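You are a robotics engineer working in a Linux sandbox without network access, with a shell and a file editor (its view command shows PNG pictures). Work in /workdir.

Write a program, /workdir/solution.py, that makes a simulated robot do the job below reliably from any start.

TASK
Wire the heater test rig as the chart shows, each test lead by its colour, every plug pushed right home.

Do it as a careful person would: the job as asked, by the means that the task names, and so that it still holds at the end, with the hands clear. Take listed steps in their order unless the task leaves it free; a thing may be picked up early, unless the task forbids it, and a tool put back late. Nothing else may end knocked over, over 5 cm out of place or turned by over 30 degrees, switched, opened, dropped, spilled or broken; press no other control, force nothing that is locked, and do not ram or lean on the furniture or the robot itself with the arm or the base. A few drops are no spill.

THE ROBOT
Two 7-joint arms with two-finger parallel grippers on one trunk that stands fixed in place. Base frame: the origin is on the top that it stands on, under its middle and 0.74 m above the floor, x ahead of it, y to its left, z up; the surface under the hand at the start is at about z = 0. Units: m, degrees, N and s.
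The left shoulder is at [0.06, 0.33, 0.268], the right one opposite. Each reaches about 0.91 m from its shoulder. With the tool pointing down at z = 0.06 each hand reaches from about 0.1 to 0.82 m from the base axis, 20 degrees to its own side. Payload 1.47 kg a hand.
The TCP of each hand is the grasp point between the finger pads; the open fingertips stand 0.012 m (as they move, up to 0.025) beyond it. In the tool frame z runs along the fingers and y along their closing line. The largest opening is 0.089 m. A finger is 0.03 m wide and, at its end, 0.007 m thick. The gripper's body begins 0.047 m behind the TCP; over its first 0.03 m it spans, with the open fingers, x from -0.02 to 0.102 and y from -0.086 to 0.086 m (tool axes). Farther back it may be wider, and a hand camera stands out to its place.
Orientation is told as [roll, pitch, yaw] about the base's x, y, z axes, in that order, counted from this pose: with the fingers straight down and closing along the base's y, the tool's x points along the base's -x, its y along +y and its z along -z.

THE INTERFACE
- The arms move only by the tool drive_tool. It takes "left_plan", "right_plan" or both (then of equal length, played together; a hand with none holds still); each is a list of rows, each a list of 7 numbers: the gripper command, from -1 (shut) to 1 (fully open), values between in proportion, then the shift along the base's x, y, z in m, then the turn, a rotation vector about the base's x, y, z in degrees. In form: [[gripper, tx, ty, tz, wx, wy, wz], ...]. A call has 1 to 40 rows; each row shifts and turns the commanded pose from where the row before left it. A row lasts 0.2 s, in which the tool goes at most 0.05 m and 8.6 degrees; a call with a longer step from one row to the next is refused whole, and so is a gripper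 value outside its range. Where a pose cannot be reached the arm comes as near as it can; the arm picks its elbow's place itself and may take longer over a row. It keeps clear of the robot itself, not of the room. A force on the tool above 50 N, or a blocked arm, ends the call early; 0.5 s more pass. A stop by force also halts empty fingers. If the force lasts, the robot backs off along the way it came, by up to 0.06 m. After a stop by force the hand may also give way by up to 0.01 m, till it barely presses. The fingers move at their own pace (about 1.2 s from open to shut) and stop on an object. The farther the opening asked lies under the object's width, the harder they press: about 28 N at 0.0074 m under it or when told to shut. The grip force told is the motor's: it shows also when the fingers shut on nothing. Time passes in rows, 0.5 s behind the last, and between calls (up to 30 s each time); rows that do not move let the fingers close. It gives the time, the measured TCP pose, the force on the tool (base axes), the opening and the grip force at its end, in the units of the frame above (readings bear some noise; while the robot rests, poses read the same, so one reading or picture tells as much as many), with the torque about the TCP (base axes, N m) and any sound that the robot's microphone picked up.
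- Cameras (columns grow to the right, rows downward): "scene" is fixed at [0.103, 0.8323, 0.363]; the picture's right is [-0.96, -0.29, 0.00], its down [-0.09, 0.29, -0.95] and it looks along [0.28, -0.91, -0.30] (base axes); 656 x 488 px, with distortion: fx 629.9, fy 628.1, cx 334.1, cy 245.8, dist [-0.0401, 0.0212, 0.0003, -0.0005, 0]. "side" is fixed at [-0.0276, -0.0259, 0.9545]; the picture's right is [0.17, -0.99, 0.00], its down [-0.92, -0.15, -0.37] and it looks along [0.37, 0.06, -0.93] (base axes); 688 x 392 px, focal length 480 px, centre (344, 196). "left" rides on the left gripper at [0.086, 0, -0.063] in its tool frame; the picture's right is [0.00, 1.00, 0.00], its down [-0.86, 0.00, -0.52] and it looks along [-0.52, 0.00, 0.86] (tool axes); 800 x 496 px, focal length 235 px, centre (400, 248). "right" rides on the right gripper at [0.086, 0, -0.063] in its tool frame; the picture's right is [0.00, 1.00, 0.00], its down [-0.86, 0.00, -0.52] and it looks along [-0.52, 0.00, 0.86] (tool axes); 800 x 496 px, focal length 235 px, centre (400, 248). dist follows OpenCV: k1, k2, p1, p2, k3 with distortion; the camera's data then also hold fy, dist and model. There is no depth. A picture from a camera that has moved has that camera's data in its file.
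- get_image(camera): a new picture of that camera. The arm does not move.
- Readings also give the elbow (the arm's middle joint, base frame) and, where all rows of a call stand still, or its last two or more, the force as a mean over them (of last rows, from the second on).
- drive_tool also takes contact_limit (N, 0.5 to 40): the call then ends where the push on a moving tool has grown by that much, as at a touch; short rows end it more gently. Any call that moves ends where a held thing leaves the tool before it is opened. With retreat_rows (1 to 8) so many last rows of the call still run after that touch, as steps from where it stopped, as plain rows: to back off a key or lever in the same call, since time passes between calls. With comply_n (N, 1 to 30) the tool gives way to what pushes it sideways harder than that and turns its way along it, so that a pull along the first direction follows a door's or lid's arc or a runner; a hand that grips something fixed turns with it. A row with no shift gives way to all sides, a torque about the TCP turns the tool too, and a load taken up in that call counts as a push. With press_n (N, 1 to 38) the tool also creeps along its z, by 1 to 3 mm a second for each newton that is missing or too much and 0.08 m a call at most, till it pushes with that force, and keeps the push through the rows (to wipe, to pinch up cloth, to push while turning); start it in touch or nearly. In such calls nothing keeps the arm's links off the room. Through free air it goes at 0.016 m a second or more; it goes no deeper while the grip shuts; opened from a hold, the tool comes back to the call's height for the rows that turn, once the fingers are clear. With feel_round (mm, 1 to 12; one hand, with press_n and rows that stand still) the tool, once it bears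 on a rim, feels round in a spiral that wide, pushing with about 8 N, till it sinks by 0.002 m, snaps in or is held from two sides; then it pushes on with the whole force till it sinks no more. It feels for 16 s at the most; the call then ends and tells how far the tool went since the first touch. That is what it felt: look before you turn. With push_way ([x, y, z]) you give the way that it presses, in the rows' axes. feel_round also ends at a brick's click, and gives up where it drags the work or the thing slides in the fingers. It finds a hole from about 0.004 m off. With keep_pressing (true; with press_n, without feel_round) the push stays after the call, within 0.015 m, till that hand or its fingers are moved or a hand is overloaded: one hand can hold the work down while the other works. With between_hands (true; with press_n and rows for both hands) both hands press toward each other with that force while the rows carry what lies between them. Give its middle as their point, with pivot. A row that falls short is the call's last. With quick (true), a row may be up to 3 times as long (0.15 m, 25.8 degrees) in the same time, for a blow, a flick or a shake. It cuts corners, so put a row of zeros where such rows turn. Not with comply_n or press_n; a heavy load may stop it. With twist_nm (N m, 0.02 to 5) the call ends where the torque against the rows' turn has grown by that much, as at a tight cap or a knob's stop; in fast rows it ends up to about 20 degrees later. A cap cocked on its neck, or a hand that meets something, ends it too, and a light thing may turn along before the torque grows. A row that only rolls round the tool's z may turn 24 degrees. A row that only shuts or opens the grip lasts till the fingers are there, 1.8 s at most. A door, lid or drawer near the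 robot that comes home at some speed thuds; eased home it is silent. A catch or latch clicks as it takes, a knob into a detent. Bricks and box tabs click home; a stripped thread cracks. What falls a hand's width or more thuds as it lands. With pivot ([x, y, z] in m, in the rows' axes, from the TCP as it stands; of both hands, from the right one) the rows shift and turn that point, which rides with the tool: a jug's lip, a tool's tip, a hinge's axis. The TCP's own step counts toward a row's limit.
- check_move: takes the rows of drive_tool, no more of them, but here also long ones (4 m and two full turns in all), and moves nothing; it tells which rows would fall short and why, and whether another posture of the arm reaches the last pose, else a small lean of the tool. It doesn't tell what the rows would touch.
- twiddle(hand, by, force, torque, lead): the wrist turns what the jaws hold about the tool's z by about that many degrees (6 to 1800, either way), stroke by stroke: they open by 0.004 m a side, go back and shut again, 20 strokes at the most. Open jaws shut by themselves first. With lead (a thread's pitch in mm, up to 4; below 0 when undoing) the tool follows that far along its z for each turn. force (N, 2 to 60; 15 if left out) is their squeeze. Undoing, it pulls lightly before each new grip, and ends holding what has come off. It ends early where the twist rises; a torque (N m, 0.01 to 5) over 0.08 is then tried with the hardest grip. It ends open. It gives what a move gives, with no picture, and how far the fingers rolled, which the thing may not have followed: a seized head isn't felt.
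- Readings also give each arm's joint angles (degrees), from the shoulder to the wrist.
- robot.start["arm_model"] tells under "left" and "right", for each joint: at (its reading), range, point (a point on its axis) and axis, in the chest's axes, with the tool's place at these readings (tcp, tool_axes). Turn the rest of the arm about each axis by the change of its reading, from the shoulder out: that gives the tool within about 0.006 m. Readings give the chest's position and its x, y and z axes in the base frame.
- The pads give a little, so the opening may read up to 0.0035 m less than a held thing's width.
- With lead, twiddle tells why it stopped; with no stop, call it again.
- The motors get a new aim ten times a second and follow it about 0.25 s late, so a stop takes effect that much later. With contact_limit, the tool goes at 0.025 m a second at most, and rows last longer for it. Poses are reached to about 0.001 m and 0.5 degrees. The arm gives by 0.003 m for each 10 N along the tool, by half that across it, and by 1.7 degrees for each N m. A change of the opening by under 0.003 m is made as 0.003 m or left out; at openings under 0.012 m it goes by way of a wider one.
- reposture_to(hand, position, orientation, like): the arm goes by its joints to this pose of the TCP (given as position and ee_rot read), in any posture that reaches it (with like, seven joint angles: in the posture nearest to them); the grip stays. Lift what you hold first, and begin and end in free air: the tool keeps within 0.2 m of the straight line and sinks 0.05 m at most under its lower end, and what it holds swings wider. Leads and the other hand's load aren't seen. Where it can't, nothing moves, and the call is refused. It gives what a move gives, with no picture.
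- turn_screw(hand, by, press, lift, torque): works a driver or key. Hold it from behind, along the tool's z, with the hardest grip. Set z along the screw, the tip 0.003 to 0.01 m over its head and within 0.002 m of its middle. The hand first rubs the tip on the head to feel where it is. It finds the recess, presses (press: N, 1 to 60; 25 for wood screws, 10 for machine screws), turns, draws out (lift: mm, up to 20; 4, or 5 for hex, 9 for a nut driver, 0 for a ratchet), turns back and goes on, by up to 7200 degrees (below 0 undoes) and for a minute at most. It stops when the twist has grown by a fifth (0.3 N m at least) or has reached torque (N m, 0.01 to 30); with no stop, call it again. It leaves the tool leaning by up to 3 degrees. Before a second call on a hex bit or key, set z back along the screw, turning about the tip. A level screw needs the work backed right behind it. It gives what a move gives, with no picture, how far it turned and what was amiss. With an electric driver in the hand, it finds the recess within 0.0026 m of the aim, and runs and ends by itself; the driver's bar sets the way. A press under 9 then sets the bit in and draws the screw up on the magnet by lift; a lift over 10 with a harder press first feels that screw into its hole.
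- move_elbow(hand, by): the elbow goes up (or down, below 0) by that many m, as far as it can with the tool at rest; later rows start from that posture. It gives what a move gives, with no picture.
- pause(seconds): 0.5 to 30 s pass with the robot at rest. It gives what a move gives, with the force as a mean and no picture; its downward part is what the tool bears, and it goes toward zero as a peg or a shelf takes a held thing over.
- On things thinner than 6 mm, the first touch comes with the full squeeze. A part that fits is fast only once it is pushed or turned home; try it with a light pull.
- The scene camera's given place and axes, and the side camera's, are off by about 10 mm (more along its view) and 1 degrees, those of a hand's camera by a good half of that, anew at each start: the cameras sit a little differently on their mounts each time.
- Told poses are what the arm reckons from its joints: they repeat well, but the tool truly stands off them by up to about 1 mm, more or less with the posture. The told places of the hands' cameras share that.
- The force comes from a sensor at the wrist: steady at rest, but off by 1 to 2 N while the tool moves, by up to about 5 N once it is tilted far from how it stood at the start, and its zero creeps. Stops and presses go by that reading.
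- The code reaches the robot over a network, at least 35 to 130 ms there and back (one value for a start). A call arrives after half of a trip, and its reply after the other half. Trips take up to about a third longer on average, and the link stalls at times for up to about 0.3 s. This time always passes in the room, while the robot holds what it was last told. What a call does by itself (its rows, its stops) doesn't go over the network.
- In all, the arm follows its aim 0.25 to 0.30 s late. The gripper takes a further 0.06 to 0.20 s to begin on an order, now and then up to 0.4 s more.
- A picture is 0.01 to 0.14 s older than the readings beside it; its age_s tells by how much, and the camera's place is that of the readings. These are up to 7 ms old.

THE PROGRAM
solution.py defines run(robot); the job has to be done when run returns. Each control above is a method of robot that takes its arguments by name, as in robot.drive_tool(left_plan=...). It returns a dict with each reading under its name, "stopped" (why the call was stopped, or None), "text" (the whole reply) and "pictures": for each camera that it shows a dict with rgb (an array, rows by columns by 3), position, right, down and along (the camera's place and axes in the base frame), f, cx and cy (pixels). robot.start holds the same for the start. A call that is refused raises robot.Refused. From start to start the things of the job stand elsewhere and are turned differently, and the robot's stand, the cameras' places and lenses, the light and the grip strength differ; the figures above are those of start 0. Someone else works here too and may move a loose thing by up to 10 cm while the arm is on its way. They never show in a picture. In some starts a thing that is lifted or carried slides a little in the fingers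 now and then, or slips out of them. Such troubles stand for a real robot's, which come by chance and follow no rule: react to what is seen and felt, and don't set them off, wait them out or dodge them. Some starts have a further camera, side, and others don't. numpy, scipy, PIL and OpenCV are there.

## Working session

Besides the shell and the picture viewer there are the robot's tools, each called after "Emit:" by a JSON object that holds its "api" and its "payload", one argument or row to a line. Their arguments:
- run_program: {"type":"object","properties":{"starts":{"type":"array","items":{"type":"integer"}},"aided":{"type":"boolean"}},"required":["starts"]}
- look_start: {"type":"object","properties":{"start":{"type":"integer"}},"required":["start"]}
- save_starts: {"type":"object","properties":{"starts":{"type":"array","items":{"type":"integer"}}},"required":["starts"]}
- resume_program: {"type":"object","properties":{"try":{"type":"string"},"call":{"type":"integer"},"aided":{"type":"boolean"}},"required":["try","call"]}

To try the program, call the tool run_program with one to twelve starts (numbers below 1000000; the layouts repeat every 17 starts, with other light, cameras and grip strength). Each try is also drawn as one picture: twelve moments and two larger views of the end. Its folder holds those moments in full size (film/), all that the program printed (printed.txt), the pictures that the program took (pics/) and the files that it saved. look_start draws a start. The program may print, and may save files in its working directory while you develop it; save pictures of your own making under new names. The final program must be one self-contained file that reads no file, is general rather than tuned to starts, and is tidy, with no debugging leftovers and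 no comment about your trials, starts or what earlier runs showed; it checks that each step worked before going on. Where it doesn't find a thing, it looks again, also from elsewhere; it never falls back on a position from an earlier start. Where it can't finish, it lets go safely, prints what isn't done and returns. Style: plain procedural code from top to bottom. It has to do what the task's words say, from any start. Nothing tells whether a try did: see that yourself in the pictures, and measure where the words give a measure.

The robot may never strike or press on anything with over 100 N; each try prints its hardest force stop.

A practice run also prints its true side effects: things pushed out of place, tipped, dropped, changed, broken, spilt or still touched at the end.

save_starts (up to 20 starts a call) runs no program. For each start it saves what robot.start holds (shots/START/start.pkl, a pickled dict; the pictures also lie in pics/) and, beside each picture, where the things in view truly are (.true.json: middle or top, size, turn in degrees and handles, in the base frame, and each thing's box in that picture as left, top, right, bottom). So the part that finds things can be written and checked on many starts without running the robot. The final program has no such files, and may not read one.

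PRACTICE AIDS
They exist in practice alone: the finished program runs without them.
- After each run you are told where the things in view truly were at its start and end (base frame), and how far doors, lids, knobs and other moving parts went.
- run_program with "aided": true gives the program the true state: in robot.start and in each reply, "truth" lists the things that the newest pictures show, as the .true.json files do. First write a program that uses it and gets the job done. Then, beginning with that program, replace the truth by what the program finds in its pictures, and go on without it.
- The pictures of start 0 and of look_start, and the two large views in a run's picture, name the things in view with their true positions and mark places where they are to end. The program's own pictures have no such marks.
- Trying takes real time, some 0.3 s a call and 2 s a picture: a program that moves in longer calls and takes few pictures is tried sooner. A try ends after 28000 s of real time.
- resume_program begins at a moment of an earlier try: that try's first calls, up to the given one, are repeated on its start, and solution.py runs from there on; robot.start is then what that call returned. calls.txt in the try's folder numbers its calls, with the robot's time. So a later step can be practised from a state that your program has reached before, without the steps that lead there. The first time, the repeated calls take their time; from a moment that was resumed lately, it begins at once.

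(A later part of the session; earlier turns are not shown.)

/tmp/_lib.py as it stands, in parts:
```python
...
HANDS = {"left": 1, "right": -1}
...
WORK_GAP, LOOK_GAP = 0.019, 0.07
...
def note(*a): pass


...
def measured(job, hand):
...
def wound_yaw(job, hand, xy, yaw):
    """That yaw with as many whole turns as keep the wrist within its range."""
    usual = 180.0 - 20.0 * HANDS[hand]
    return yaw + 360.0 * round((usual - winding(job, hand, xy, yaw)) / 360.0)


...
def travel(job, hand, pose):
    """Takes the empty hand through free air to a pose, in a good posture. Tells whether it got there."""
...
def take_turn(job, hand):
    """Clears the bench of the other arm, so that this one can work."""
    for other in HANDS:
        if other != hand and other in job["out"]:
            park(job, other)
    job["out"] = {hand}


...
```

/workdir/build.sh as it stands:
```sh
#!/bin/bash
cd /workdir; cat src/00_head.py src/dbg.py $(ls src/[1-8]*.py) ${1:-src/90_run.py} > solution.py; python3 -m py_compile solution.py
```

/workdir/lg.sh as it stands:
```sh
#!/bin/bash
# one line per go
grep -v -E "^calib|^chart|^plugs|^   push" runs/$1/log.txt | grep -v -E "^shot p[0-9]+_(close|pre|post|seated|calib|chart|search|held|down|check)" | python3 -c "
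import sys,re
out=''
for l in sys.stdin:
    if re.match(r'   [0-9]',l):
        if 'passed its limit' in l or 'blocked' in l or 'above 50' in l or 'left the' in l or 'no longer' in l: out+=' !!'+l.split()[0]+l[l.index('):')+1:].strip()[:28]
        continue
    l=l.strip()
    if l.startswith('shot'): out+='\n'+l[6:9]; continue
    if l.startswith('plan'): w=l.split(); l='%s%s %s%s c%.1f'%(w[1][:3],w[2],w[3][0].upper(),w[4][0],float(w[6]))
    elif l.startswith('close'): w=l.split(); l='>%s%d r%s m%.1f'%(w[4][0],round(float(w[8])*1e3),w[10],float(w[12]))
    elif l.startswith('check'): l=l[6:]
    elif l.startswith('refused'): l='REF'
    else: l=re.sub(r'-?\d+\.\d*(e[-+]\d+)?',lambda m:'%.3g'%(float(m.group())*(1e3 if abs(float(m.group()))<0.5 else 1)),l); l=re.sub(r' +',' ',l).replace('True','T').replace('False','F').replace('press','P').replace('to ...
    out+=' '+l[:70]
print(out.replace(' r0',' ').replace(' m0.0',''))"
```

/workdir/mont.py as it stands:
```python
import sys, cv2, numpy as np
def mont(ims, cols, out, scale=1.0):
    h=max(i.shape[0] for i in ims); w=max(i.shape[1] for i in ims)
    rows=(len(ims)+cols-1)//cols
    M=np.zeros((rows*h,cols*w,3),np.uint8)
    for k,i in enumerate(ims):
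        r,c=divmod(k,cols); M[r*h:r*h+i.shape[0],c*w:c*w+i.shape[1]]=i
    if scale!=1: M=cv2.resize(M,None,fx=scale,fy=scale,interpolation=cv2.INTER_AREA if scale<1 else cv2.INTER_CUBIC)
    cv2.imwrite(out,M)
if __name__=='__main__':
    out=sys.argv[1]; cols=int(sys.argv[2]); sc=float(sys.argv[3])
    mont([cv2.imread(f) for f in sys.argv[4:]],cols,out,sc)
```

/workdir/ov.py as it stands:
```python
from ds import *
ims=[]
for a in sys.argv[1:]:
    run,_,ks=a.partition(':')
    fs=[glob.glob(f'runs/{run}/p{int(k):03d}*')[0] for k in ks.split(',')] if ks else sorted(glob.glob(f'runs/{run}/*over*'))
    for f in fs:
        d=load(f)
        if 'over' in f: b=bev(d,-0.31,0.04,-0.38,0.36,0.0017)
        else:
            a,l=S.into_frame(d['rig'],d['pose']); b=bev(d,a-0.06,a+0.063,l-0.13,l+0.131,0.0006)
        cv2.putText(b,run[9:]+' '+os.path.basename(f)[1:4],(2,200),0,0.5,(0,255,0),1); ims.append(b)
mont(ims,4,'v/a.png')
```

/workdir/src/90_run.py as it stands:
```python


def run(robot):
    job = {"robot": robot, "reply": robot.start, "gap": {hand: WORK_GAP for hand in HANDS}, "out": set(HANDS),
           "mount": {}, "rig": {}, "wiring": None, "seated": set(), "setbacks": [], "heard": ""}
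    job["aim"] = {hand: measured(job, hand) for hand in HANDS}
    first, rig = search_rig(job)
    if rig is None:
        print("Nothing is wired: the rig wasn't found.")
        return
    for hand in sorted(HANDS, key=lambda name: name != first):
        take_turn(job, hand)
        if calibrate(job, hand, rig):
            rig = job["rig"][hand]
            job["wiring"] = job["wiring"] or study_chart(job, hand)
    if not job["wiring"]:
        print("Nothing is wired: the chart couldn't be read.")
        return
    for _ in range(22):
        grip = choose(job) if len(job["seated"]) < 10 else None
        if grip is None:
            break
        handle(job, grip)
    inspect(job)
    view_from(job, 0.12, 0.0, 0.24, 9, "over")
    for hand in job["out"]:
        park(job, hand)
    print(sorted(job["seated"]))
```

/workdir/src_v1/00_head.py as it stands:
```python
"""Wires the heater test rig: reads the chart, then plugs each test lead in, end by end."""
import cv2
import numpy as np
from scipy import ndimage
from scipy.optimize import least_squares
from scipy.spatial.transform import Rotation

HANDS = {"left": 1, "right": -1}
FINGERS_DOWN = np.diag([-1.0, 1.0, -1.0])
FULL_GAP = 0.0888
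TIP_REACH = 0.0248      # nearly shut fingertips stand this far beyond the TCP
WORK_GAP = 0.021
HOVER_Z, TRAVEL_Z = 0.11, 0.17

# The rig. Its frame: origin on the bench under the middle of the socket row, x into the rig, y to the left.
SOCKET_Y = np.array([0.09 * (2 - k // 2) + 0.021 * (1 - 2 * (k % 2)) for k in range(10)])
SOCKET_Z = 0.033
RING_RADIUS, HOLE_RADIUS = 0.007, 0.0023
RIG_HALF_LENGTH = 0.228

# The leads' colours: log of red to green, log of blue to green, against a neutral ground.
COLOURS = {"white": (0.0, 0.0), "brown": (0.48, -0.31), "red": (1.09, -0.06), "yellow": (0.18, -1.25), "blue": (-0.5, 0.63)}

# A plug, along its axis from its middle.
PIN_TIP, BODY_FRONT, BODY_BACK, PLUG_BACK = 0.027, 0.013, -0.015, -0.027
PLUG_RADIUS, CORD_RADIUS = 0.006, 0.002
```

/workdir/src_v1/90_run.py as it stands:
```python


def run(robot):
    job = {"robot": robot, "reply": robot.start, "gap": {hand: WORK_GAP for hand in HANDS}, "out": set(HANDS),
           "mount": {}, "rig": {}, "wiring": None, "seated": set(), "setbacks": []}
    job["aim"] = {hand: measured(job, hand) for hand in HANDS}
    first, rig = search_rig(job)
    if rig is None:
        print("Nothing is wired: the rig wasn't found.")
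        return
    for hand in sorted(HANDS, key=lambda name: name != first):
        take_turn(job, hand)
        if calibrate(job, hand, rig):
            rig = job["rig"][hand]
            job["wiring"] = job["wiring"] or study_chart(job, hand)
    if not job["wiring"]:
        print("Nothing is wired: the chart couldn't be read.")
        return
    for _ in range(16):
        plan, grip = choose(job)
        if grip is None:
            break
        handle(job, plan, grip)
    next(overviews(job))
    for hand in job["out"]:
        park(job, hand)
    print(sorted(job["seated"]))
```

View /workdir/start0/pics/000_scene.png

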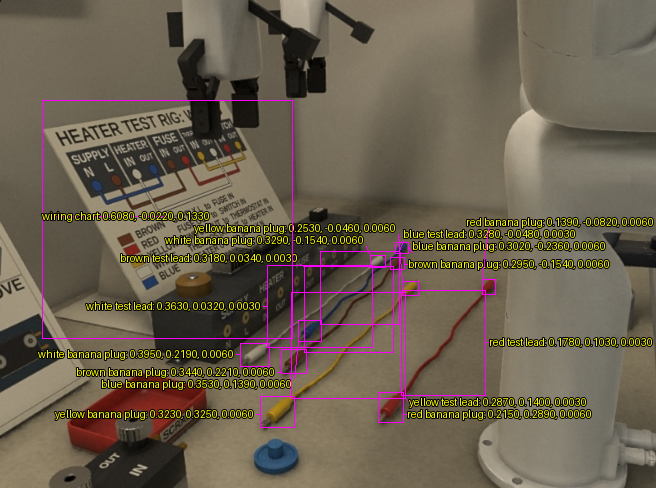

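```bash
cd /workdir && ls runs | tail -12 && cat ds.py && for r in $(ls runs | grep 012 | head -8); do echo == $r; ./lg.sh $r | cut -c1-110; done | head -150
```

```text
008_start11
009_start11
010_start11
011_start8
012_start17
012_start18
012_start23
012_start25
012_start28
012_start29
012_start30
012_start32
import pickle, glob, cv2, numpy as np, os, sys
from mont import mont
def lib():
    g={}
    src=open('/workdir/src/00_head.py').read()+"\ndef note(*a): pass\n"+"".join(open(f).read() for f in sorted(glob.glob('/workdir/src/[1-8]*.py')))
    open('/tmp/_lib.py','w').write(src)
    sys.path.insert(0,'/tmp'); import _lib
    return _lib
S=lib()
def load(f):
    d=pickle.load(open(f,'rb')); p=d['pic']; p['rgb']=cv2.imdecode(p['rgb'],1)
    d['view']=S.placed(p,d['mount'] if d['mount'] is not None else np.zeros(6)); d['file']=f
    return d
def bev(d,a0=-0.36,a1=0.04,l0=-0.42,l1=0.42,res=0.001,z=0.004,frame=None):
    A,L=np.meshgrid(np.arange(a1,a0,-res),np.arange(l1,l0,-res),indexing='ij')
    return S.sample(d['view']['rgb'],S.project(d['view'],S.from_frame(d['rig'] if frame is None else frame,A,L,z)))[...,::-1].copy()
== 012_start17

012 blu0 Ld c0.0 >d-8  t 11.6 0.5 feel 5.8 off [ 16 -0.2 -0.4] P 15 0.2 T OK
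014 blu3 Rd c1.7 >d-16  m1.6 t 11.6 3.7 feel 5.7 off [ 12.2 0.1 -0.4] P 17 5.1 T OK
016 whi7 Rd c0.3 >d-8 r8 t 12 1 P 12 6.9 T OK
018 whi2 Ld c0.4 >d-8 r-10 t 12 0.1 P 27 11.3 F lay None
020 whi2 Ld c0.0 >d-8  t 12 0.3 P 13 8.4 T OK
022 bro1 Ld c0.0 >d-8  m0.1
024 bro4 Rd c0.0 >d-8  t 11.6 0.2 P 14 7.8 T OK
026 bro1 Ld c0.0 >d-8  t 11.6 0.9 feel 4.9 off [ 10.2 -0.6 -0 ] P 14 5.4 T OK
028 yel9 Rd c0.1 >d-4  t 11.6 0.2 feel 3.9 off [ 9.4 -0.4 -0.6] P 18 5.2 T OK
030 yel6 Rr c3.6 >r8  m0.2 t 11.6 3.5 lay [-192 60 85.3] !!423.1: the force on the tool pass !!431.8: the forc
032 yel6 Ld c4.2 >d-8  m2.0
034 yel6 Lr c4.2 >d-8  m2.2 >d-16  m2.2
037
038 yel6 Lr c4.0 >r-57  t 0 4.2
040
041 yel6 Lr c4.2 >r-67  t 3.6 0.1 lay [-192 -80 75.6]
043 yel6 Ld c0.0 >d-8  t 11.6 0.2 feel 4.1 off [ 9.8 -0.5 0.5] P 18 5 T OK
045 red8 Rd c0.1 >d-8  t 11.6 0.2 P 14 6.6 T OK
047 red5 Ld c0.3 >d-8  t 11.6 0.3 feel 5.1 off [ 13.4 -0.4 0.1] P 17 2.4 T OK 0:0.88/-0.3 1:0.96/-1.1 2:0.96/0
052
== 012_start18
 REF
012 whi2 Ld c0.2 >d-8 r-4 t 11.5 0.2 feel 4.8 off [ 10.1 -0.1 -0.5] P 15 4.9 T OK
014 whi7 Rd c0.3 >d-8  t 11.5 0.2 feel 3.7 off [ 11.5 -0.2 0.5] P 14 3.5 T OK
016 bro4 Rd c0.6 >d-4  m0.5 t 11.5 0.8 feel 1.3 off [ 10.8 -0.2 -0.6] P 23 2.9 F P 22 3.8 T OK
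018 bro1 Ld c0.0 >d-8  t 11.5 0.4 feel 6.2 off [ 11.3 -0.2 -0.1] P 13 3.6 T OK
020 blu0 Ld c0.1 >d-4  m0.1 t 11.5 0.8 feel 4.5 off [ 10.4 -0.8 0.2] P 17 4.8 T OK
022 blu3 Rd c2.7 >d-8  m2.2
024 blu3 Rd c4.2 >d-8  m2.2
026 blu3 Lr c4.8 >r12  m1.1
028 blu3 Lr c5.6 >r-24  m2.2
030 blu3 Rd c5.7 >d-8  m2.2
032 blu3 Lr c6.6 >r12  m1.3
034 blu3 Lr c7.1 >r-24  m2.2
036 blu3 Rd c7.3 >d-8  m2.2
038 blu3 Lr c8.0 >r12  m1.4
040 blu3 Lr c8.6 >r-24  m2.2
042 blu3 Rd c8.8 >d-8  m2.2
044 blu3 Lr c9.4 >r12  m1.8 >r-47  m5.6 >r12  m1.4
048 blu3 Lr c9.9 >r-47  m6.4 t 3.1 0.6 lay [ -96 0 -64.7]
050 blu3 Ld c0.0 >d-8  t 12 0.9 P 12 7.8 T OK
052 yel9 Rd c0.6 >d-12  t 11.5 0.4 feel -0.9 off [ 10 -0.6 0 ] P 19 4.5 T OK
054 yel6 Ld c2.3 >d-4  m2.2 t 11.5 4.5 feel 5.6 off [ 12.7 -0.5 -0.2] P 23 2.7 F P 18 2 T OK
056 red5 Ld c0.0 >d-8  t 11.5 0.2 feel 5.3 off [ 11.2 0.9 -0.7] P 17 4.9 T OK 0:0.92/-0.5 1:0.96/-1.8 2:0.97/0
061
== 012_start23

012 whi2 Ld c0.3 >d-8 r-8 t 12.2 0.2 P 13 8.1 T OK
014 whi7 Lr c8.3 >r-107  m6.8 t 3 1.4 lay [ -144 0 -63.8]
016 whi7 Ld c1.5 >d-4  m1.5 t 11.8 4.2 feel -4.4 off [1.1 0 1.2] pulled T lay [ -60 -80 -38.4]
018 whi7 Ld c1.5 >d-8  t 11.8 0.4 feel 6 off [8 0.3 0.1] P 26 0.5 F P 33 8.7 T OK
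020 bro1 Ld c0.1 >d-4  m0.2 t 11.8 0.5 feel 6.7 off [ 13.8 0.3 -0.5] P 13 1.5 T OK
022 bro4 Rd c0.3 >d-8  t 11.8 0.3 feel 5 off [10.8 0.8 0.5] P 18 4.3 T OK
024 yel9 Rd c0.2 >d-8  t 11.8 0.3 feel 2.4 off [ 9.9 -0.4 -0.5] P 20 6 T OK
026 yel6 Ld c1.8 >d-8  m2.0 t 11.8 4.3 lay [-192 20 85.8] !!403.9: the force on the tool pass
028 yel6 Ld c0.0 >d-8  t 11.8 0.5 feel 5 off [ 15.1 0.4 -0.3] P 14 0 T OK
030
031 blu0 Ld c1.4 >d-20  m1.2 t 2.7 11.2 lay [-156 80 88]
033 blu0 Ld c0.1 >d-8  t 11.8 0.1 feel 5.9 off [ 12.4 0.1 -0.3] P 14 3.9 T OK
035 blu3 Rd c0.3 >d-4  m0.2 t 11.8 0.5 feel 6.4 off [ 11.7 0.3 -0.2] P 16 3.6 T OK
037 red5 Rd c0.0 >d-8  t 11.8 0.2 feel 4.9 off [11.5 0.2 0.3] P 17 4.6 T OK
039 red8 Lr c4.4 >r-77  t 3.4 0.3 lay [ -180 -20 -112]
041 red8 Rd c0.4 >d-8  t 11.8 0.6 feel 1.7 off [ 11.3 0.2 -0.1] P 16 4 T OK 0:0.94/-0.4 1:0.92/-1.9 2:0.95/0.8
046
== 012_start25

012 red8 Ld c1.2 >r-8 r15
014 whi2 Ld c0.5 >d-8 r-12 t 12.5 -0.5 feel 4.5 off [ 10.8 0.1 -0.4] P 17 5.3 T OK
016
017
018
019 whi7 Lr c5.2
021
022
023
024 whi7 Lr c5.2 >r-8  m2.2
027
028
029
030 whi7 Lr c5.2
032
033
034
035 whi7 Ld c2.2
037
038
039
040 whi7 Ld c2.2
042
043
044
045 whi7 Ld c2.2
047
048
049
050 whi7 Ld c2.2
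052
053
054
055 whi7 Lr c5.2
057
058
059
060 whi7 Ld c2.2
062
063
064
065 whi7 Ld c2.2
067
068
069
070 whi7 Lr c5.2
072
073
074
075 whi7 Ld c2.0
077
078
079
080 whi7 Lr c5.2
082
083
084
085 whi7 Ld c2.2
087
088
089
090 whi7 Lr c5.2
092
093
094
095 red8 Rd c1.8 >d-20 r8 m1.0 !!619.4: the arm was blocked (forea !!622.1: the arm was blocked (forea !!623.9
097
098
099
100 whi7 Ld c2.2
102
103
104
105 whi7 Ld c2.2
107
108
109
110 whi7 Ld c2.2
112
113
114
115 red5 Ld c0.1 >d-8  t 11.6 0.3 P 16 7.6 T OK 0:0.00/14.2 1:0.00/-1.5 2:0.96/-0.0 3:0.00/14.2 4:0.00/2.4 5:0
```

```bash
cd /workdir && python3 ov.py 012_start17:12,16,22,28,30,32,45,52 012_start25:12,16 012_start23:12,14,20,24,26,30
```

```text
(no output)
```

View /workdir/v/a.png

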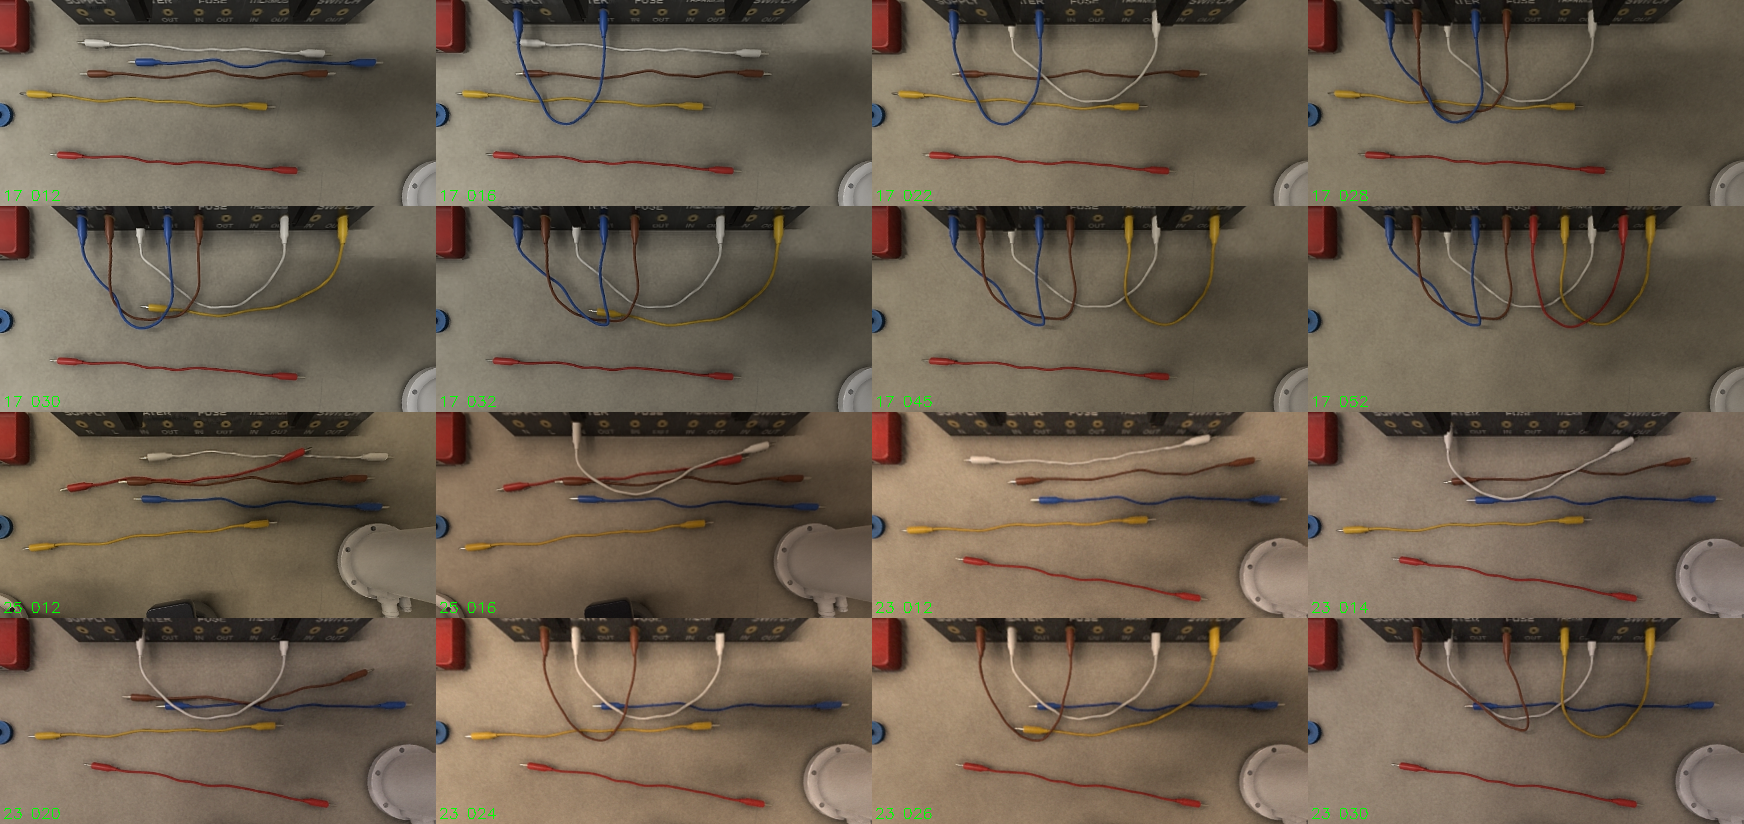

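```bash
cd /workdir && cat > t_el.py <<'E'
import re,glob,sys,numpy as np
R=[]
for f in sorted(sum([glob.glob(f'runs/{g}*/log.txt') for g in sys.argv[1:]],[])):
    for l in open(f):
        m=re.match(r'   ([\d.]+) ([lr]) (\d+) (\[.*?\]) (\[.*?\]) F .* el (\[.*?\]) q (\[.*?\])',l)
        if m:
            p,o,e,q=[np.array(eval(m.group(k))) for k in (4,5,6,7)]
            s=1 if m.group(2)=='l' else -1
            R.append((s,np.hypot(p[0]-.06,p[1]-.33*s),p[2],o[1],s*e[1],q[3]))
R=np.array(R)
for s in (-1,1):
  for name,sel in (('low',(R[:,2]<0.07)),('mid',(R[:,2]>=0.07)&(R[:,2]<0.2)&(abs(R[:,3])<12)),('high',(R[:,2]>=0.2)&(abs(R[:,3])<12)),('pitched',abs(R[:,3])>=12)):
    out=[]
    for a in np.arange(0.16,0.40,0.02):
        k=sel&(R[:,0]==s)&(R[:,1]>=a)&(R[:,1]<a+0.02+(a>0.37))
        if k.any(): out.append('%.2f:%d/%d(%d)'%(a,100*np.median(R[k,4]),100*R[k,4].max(),R[k,5].max()))
    print(s,name,*out)
E
python3 t_el.py 011 012; ./lg.sh 011_start8 | cut -c1-130 | head -30; cat src/x_probe.py
```

```text
-1 low 0.18:61/61(178) 0.20:55/56(177) 0.22:35/37(177) 0.24:32/62(179) 0.26:36/62(170) 0.28:32/33(168) 0.30:32/33(163) 0.32:30/32(163) 0.34:30/34(155) 0.36:30/36(152) 0.38:27/39(148)
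-1 mid 0.18:46/62(178) 0.20:34/60(181) 0.22:37/55(179) 0.24:28/62(179) 0.26:28/63(168) 0.28:28/35(168) 0.30:28/36(162) 0.32:31/34(163) 0.34:30/34(153) 0.36:31/34(151) 0.38:28/38(145)
-1 high 0.22:30/31(150) 0.24:28/30(146) 0.26:28/30(143) 0.28:30/30(142) 0.30:28/28(137) 0.34:28/28(134) 0.36:28/28(131) 0.38:28/28(121)
-1 pitched 0.22:62/62(177) 0.26:48/52(179) 0.28:34/46(171) 0.30:28/53(181) 0.32:28/33(164) 0.34:33/41(162) 0.36:30/33(165) 0.38:30/32(153)
1 low 0.20:53/53(176) 0.22:32/32(174) 0.24:29/31(174) 0.28:27/32(165) 0.30:30/32(168) 0.32:27/31(160) 0.34:30/31(161) 0.36:31/32(154) 0.38:20/44(147)
1 mid 0.20:39/57(179) 0.22:31/36(172) 0.24:28/34(172) 0.26:28/28(166) 0.28:28/33(168) 0.30:28/34(161) 0.32:28/33(157) 0.34:28/32(162) 0.36:28/31(155) 0.38:25/44(150)
1 high 0.24:28/30(59) 0.26:28/30(60) 0.28:28/28(140) 0.34:28/28(133) 0.36:28/28(127) 0.38:28/30(124)
1 pitched 0.26:49/49(170) 0.28:46/46(174) 0.30:45/47(167) 0.32:43/44(164) 0.34:40/42(170) 0.36:32/34(163) 0.38:28/34(159)
 PROBE right 12 0 170 T right hand would fall short: row 19, 20, 21, 22 PROBE right 12 0 110 T right hand would fall short: row 20

def run(robot):
    job = {"robot": robot, "reply": robot.pause(seconds=0.5), "gap": {hand: WORK_GAP for hand in HANDS}, "out": set(HANDS),
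           "mount": {}, "rig": {}, "wiring": None, "seated": set(), "setbacks": []}
    job["aim"] = {hand: measured(job, hand) for hand in HANDS}
    rig=np.array([.318,-.095,-10])
    sh=shoulder(job,"right")
    for hand in ("right","left"):
        take_turn(job,hand)
        for b in (12,45):
          for rel in (0,-22,-60,-100,90,160):
            xy=sh+0.27*unit(b)
            yaw=wound_yaw(job,hand,xy,b+rel)
            ok=travel(job,hand,[*xy,0.17,yaw,0,0])
            for z in (0.17,0.11,0.052,0.025):
                rows=[[-0.55,0,0,z-0.17,0,0,0]]+[[-0.55,*(-0.005*unit(b)).tolist(),0,0,0,0]]*30
                r=robot.check_move(**{hand+"_plan":rows})
                note("PROBE",hand,b,rel,z,ok,r["text"].replace("\n"," | ")[:400])
```

```bash
cd /workdir && cp -r src src_v2 && cat > src/x_probe.py <<'E'


def run(robot):
    import re
    job = {"robot": robot, "reply": robot.pause(seconds=0.5), "gap": {hand: WORK_GAP for hand in HANDS}, "out": set(HANDS),
           "mount": {}, "rig": {}, "wiring": None, "seated": set(), "setbacks": [], "heard": ""}
    job["aim"] = {hand: measured(job, hand) for hand in HANDS}
    shown=0
    for hand in ("left",):
        take_turn(job,hand)
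        for xy0,way in (((0.28,0.0),(-1,0)),((0.28,-0.06),(-1,0)),((0.28,-0.12),(-1,0)),((0.28,0.08),(-1,0)),((0.16,-0.05),(0,-1)),((0.28,-0.05),(0,-1))):
          for rel in (-60,0,90,180,240):
            yaw=wound_yaw(job,hand,xy0,rel)
            out=[]
            ok=travel(job,hand,[0.28,xy0[1],0.17,yaw,0,0])
            for z in (0.025,0.12,0.17,0.3,0.42):
                rows=[[-0.55,0,0,z-0.17,0,0,0],[-0.55,xy0[0]-0.28,0,0,0,0,0]]+[[-0.55,0.01*way[0],0.01*way[1],0,0,0,0]]*28
                r=robot.check_move(**{hand+"_plan":rows})
                if shown<2: note({k:v for k,v in r.items()}); shown+=1
                m=re.search(r'row (\d+)',r["text"]) if 'short' in r["text"] else None
                k=int(m.group(1))-3 if m else 28
                out.append(round(100*(xy0[0]-0.01*k if way[0] else xy0[1]-0.01*k)))
            note("PROBE",xy0,way,rel,ok,out)
    note(robot.check_move(left_plan=[[0,0,0,0.01,0,0,0]]))
E
./build.sh src/x_probe.py
```

```text
(no output)
```

Emit:
{"api": "run_program", "payload": {
  "starts": [8]
}}

```text
start 8: the program ran to its end; ended at 142 s after 214 calls; force stops 0; side effects: none; picture: runs/013_start8/film.png
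truly, at the start (base frame, m): white test lead middle [0.269, -0.18, 0.003]; white banana plug middle [0.298, 0.007, 0.006], turned 126.0 degrees; white banana plug middle [0.232, -0.365, 0.006], turned 171.0 degrees; brown test lead middle [0.231, -0.138, 0.003]; brown banana plug middle [0.263, 0.048, 0.006], turned -6.0 degrees; brown banana plug middle [0.202, -0.325, 0.006], turned 30.0 degrees; blue test lead middle [0.191, -0.156, 0.003]; blue banana plug middle [0.23, 0.029, 0.006], turned 36.0 degrees; blue banana plug middle [0.151, -0.341, 0.006], turned 127.0 degrees; yellow test lead middle [0.169, 0.038, 0.003]; yellow banana plug middle [0.183, 0.227, 0.006], turned 153.0 degrees; yellow banana plug middle [0.156, -0.15, 0.006], turned 21.0 degrees; red test lead middle [0.257, -0.04, 0.003]; red banana plug middle [0.271, 0.147, 0.006], turned 1.0 degrees; red banana plug middle [0.259, -0.227, 0.01], turned 174.0 degrees; wiring chart middle [0.523, -0.131, 0.133], turned -100.0 degrees
truly, at the end (base frame, m): white test lead middle [0.269, -0.18, 0.003]; white banana plug middle [0.298, 0.007, 0.006], turned 126.0 degrees; white banana plug middle [0.232, -0.365, 0.006], turned 171.0 degrees; brown test lead middle [0.231, -0.138, 0.003]; brown banana plug middle [0.263, 0.048, 0.006], turned -6.0 degrees; brown banana plug middle [0.202, -0.325, 0.006], turned 30.0 degrees; blue test lead middle [0.191, -0.156, 0.003]; blue banana plug middle [0.23, 0.029, 0.006], turned 36.0 degrees; blue banana plug middle [0.151, -0.341, 0.006], turned 127.0 degrees; yellow test lead middle [0.169, 0.038, 0.003]; yellow banana plug middle [0.183, 0.227, 0.006], turned 153.0 degrees; yellow banana plug middle [0.156, -0.15, 0.006], turned 21.0 degrees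; red test lead middle [0.257, -0.04, 0.003]; red banana plug middle [0.271, 0.147, 0.006], turned 1.0 degrees; red banana plug middle [0.259, -0.227, 0.01], turned 174.0 degrees; wiring chart middle [0.523, -0.131, 0.133], turned -100.0 degrees
```

```bash
cd /workdir && grep -v '^   [0-9]' runs/013_start8/log.txt | cut -c1-600
```

```text
{'stopped': None, 'text': "left hand would fall short: row 21, 22, 23, 24, 25, 26, 27, 28, 29, 30 (row 21: the arm would meet the robot's body; short by 0.011 m and 0.0 degrees; no clear posture reaches the last pose from here)", 'left hand would fall short': "row 21, 22, 23, 24, 25, 26, 27, 28, 29, 30 (row 21: the arm would meet the robot's body; short by 0.011 m and 0.0 degrees; no clear posture reaches the last pose from here)", 'pictures': {}}
{'stopped': None, 'text': "left hand would fall short: row 24, 25, 26, 27, 28, 29, 30 (row 24: the arm would meet the robot's body; short by 0.006 m and 0.0 degrees; no clear posture reaches the last pose from here)", 'left hand would fall short': "row 24, 25, 26, 27, 28, 29, 30 (row 24: the arm would meet the robot's body; short by 0.006 m and 0.0 degrees; no clear posture reaches the last pose from here)", 'pictures': {}}
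PROBE (0.28, 0.0) (-1, 0) -60 True [10, 7, 5, 2, 0]
PROBE (0.28, 0.0) (-1, 0) 0 True [13, 10, 9, 6, 3]
PROBE (0.28, 0.0) (-1, 0) 90 True [12, 8, 7, 4, 0]
PROBE (0.28, 0.0) (-1, 0) 180 True [8, 5, 4, 0, 0]
PROBE (0.28, 0.0) (-1, 0) 240 True [10, 7, 5, 2, 0]
PROBE (0.28, -0.06) (-1, 0) -60 True [9, 5, 4, 0, 0]
PROBE (0.28, -0.06) (-1, 0) 0 True [7, 4, 1, 0, 0]
PROBE (0.28, -0.06) (-1, 0) 90 True [8, 1, 0, 0, 0]
PROBE (0.28, -0.06) (-1, 0) 180 True [7, 4, 1, 0, 0]
PROBE (0.28, -0.06) (-1, 0) 240 True [10, 6, 5, 1, 0]
PROBE (0.28, -0.12) (-1, 0) -60 True [5, 0, 1, 0, 0]
PROBE (0.28, -0.12) (-1, 0) 0 True [0, 0, 0, 12, 0]
PROBE (0.28, -0.12) (-1, 0) 90 True [0, 0, 17, 15, 10]
PROBE (0.28, -0.12) (-1, 0) 180 True [0, 0, 0, 11, 0]
PROBE (0.28, -0.12) (-1, 0) 240 True [0, 0, 0, 0, 0]
PROBE (0.28, 0.08) (-1, 0) -60 True [7, 0, 0, 0, 0]
PROBE (0.28, 0.08) (-1, 0) 0 True [6, 1, 0, 0, 0]
PROBE (0.28, 0.08) (-1, 0) 90 True [5, 1, 0, 0, 0]
PROBE (0.28, 0.08) (-1, 0) 180 True [6, 1, 0, 0, 0]
PROBE (0.28, 0.08) (-1, 0) 240 True [0, 0, 0, 0, 0]
PROBE (0.16, -0.05) (0, -1) -60 True [-7, -18, -17, -15, -20]
PROBE (0.16, -0.05) (0, -1) 0 True [-18, -18, -16, -16, -18]
PROBE (0.16, -0.05) (0, -1) 90 True [-18, -17, -11, -13, -21]
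PROBE (0.16, -0.05) (0, -1) 180 True [-18, -17, -16, -16, -21]
PROBE (0.16, -0.05) (0, -1) 240 True [-18, -17, -16, -17, -21]
PROBE (0.28, -0.05) (0, -1) -60 True [-11, -12, -13, -13, -10]
PROBE (0.28, -0.05) (0, -1) 0 True [-33, -33, -24, -29, -21]
PROBE (0.28, -0.05) (0, -1) 90 True [-33, -33, -33, -29, -21]
PROBE (0.28, -0.05) (0, -1) 180 True [-33, -33, -33, -29, -21]
PROBE (0.28, -0.05) (0, -1) 240 True [-33, -33, -33, -29, -21]
{'stopped': None, 'text': 'every row is in reach', 'every row is in reach': '', 'pictures': {}}
```

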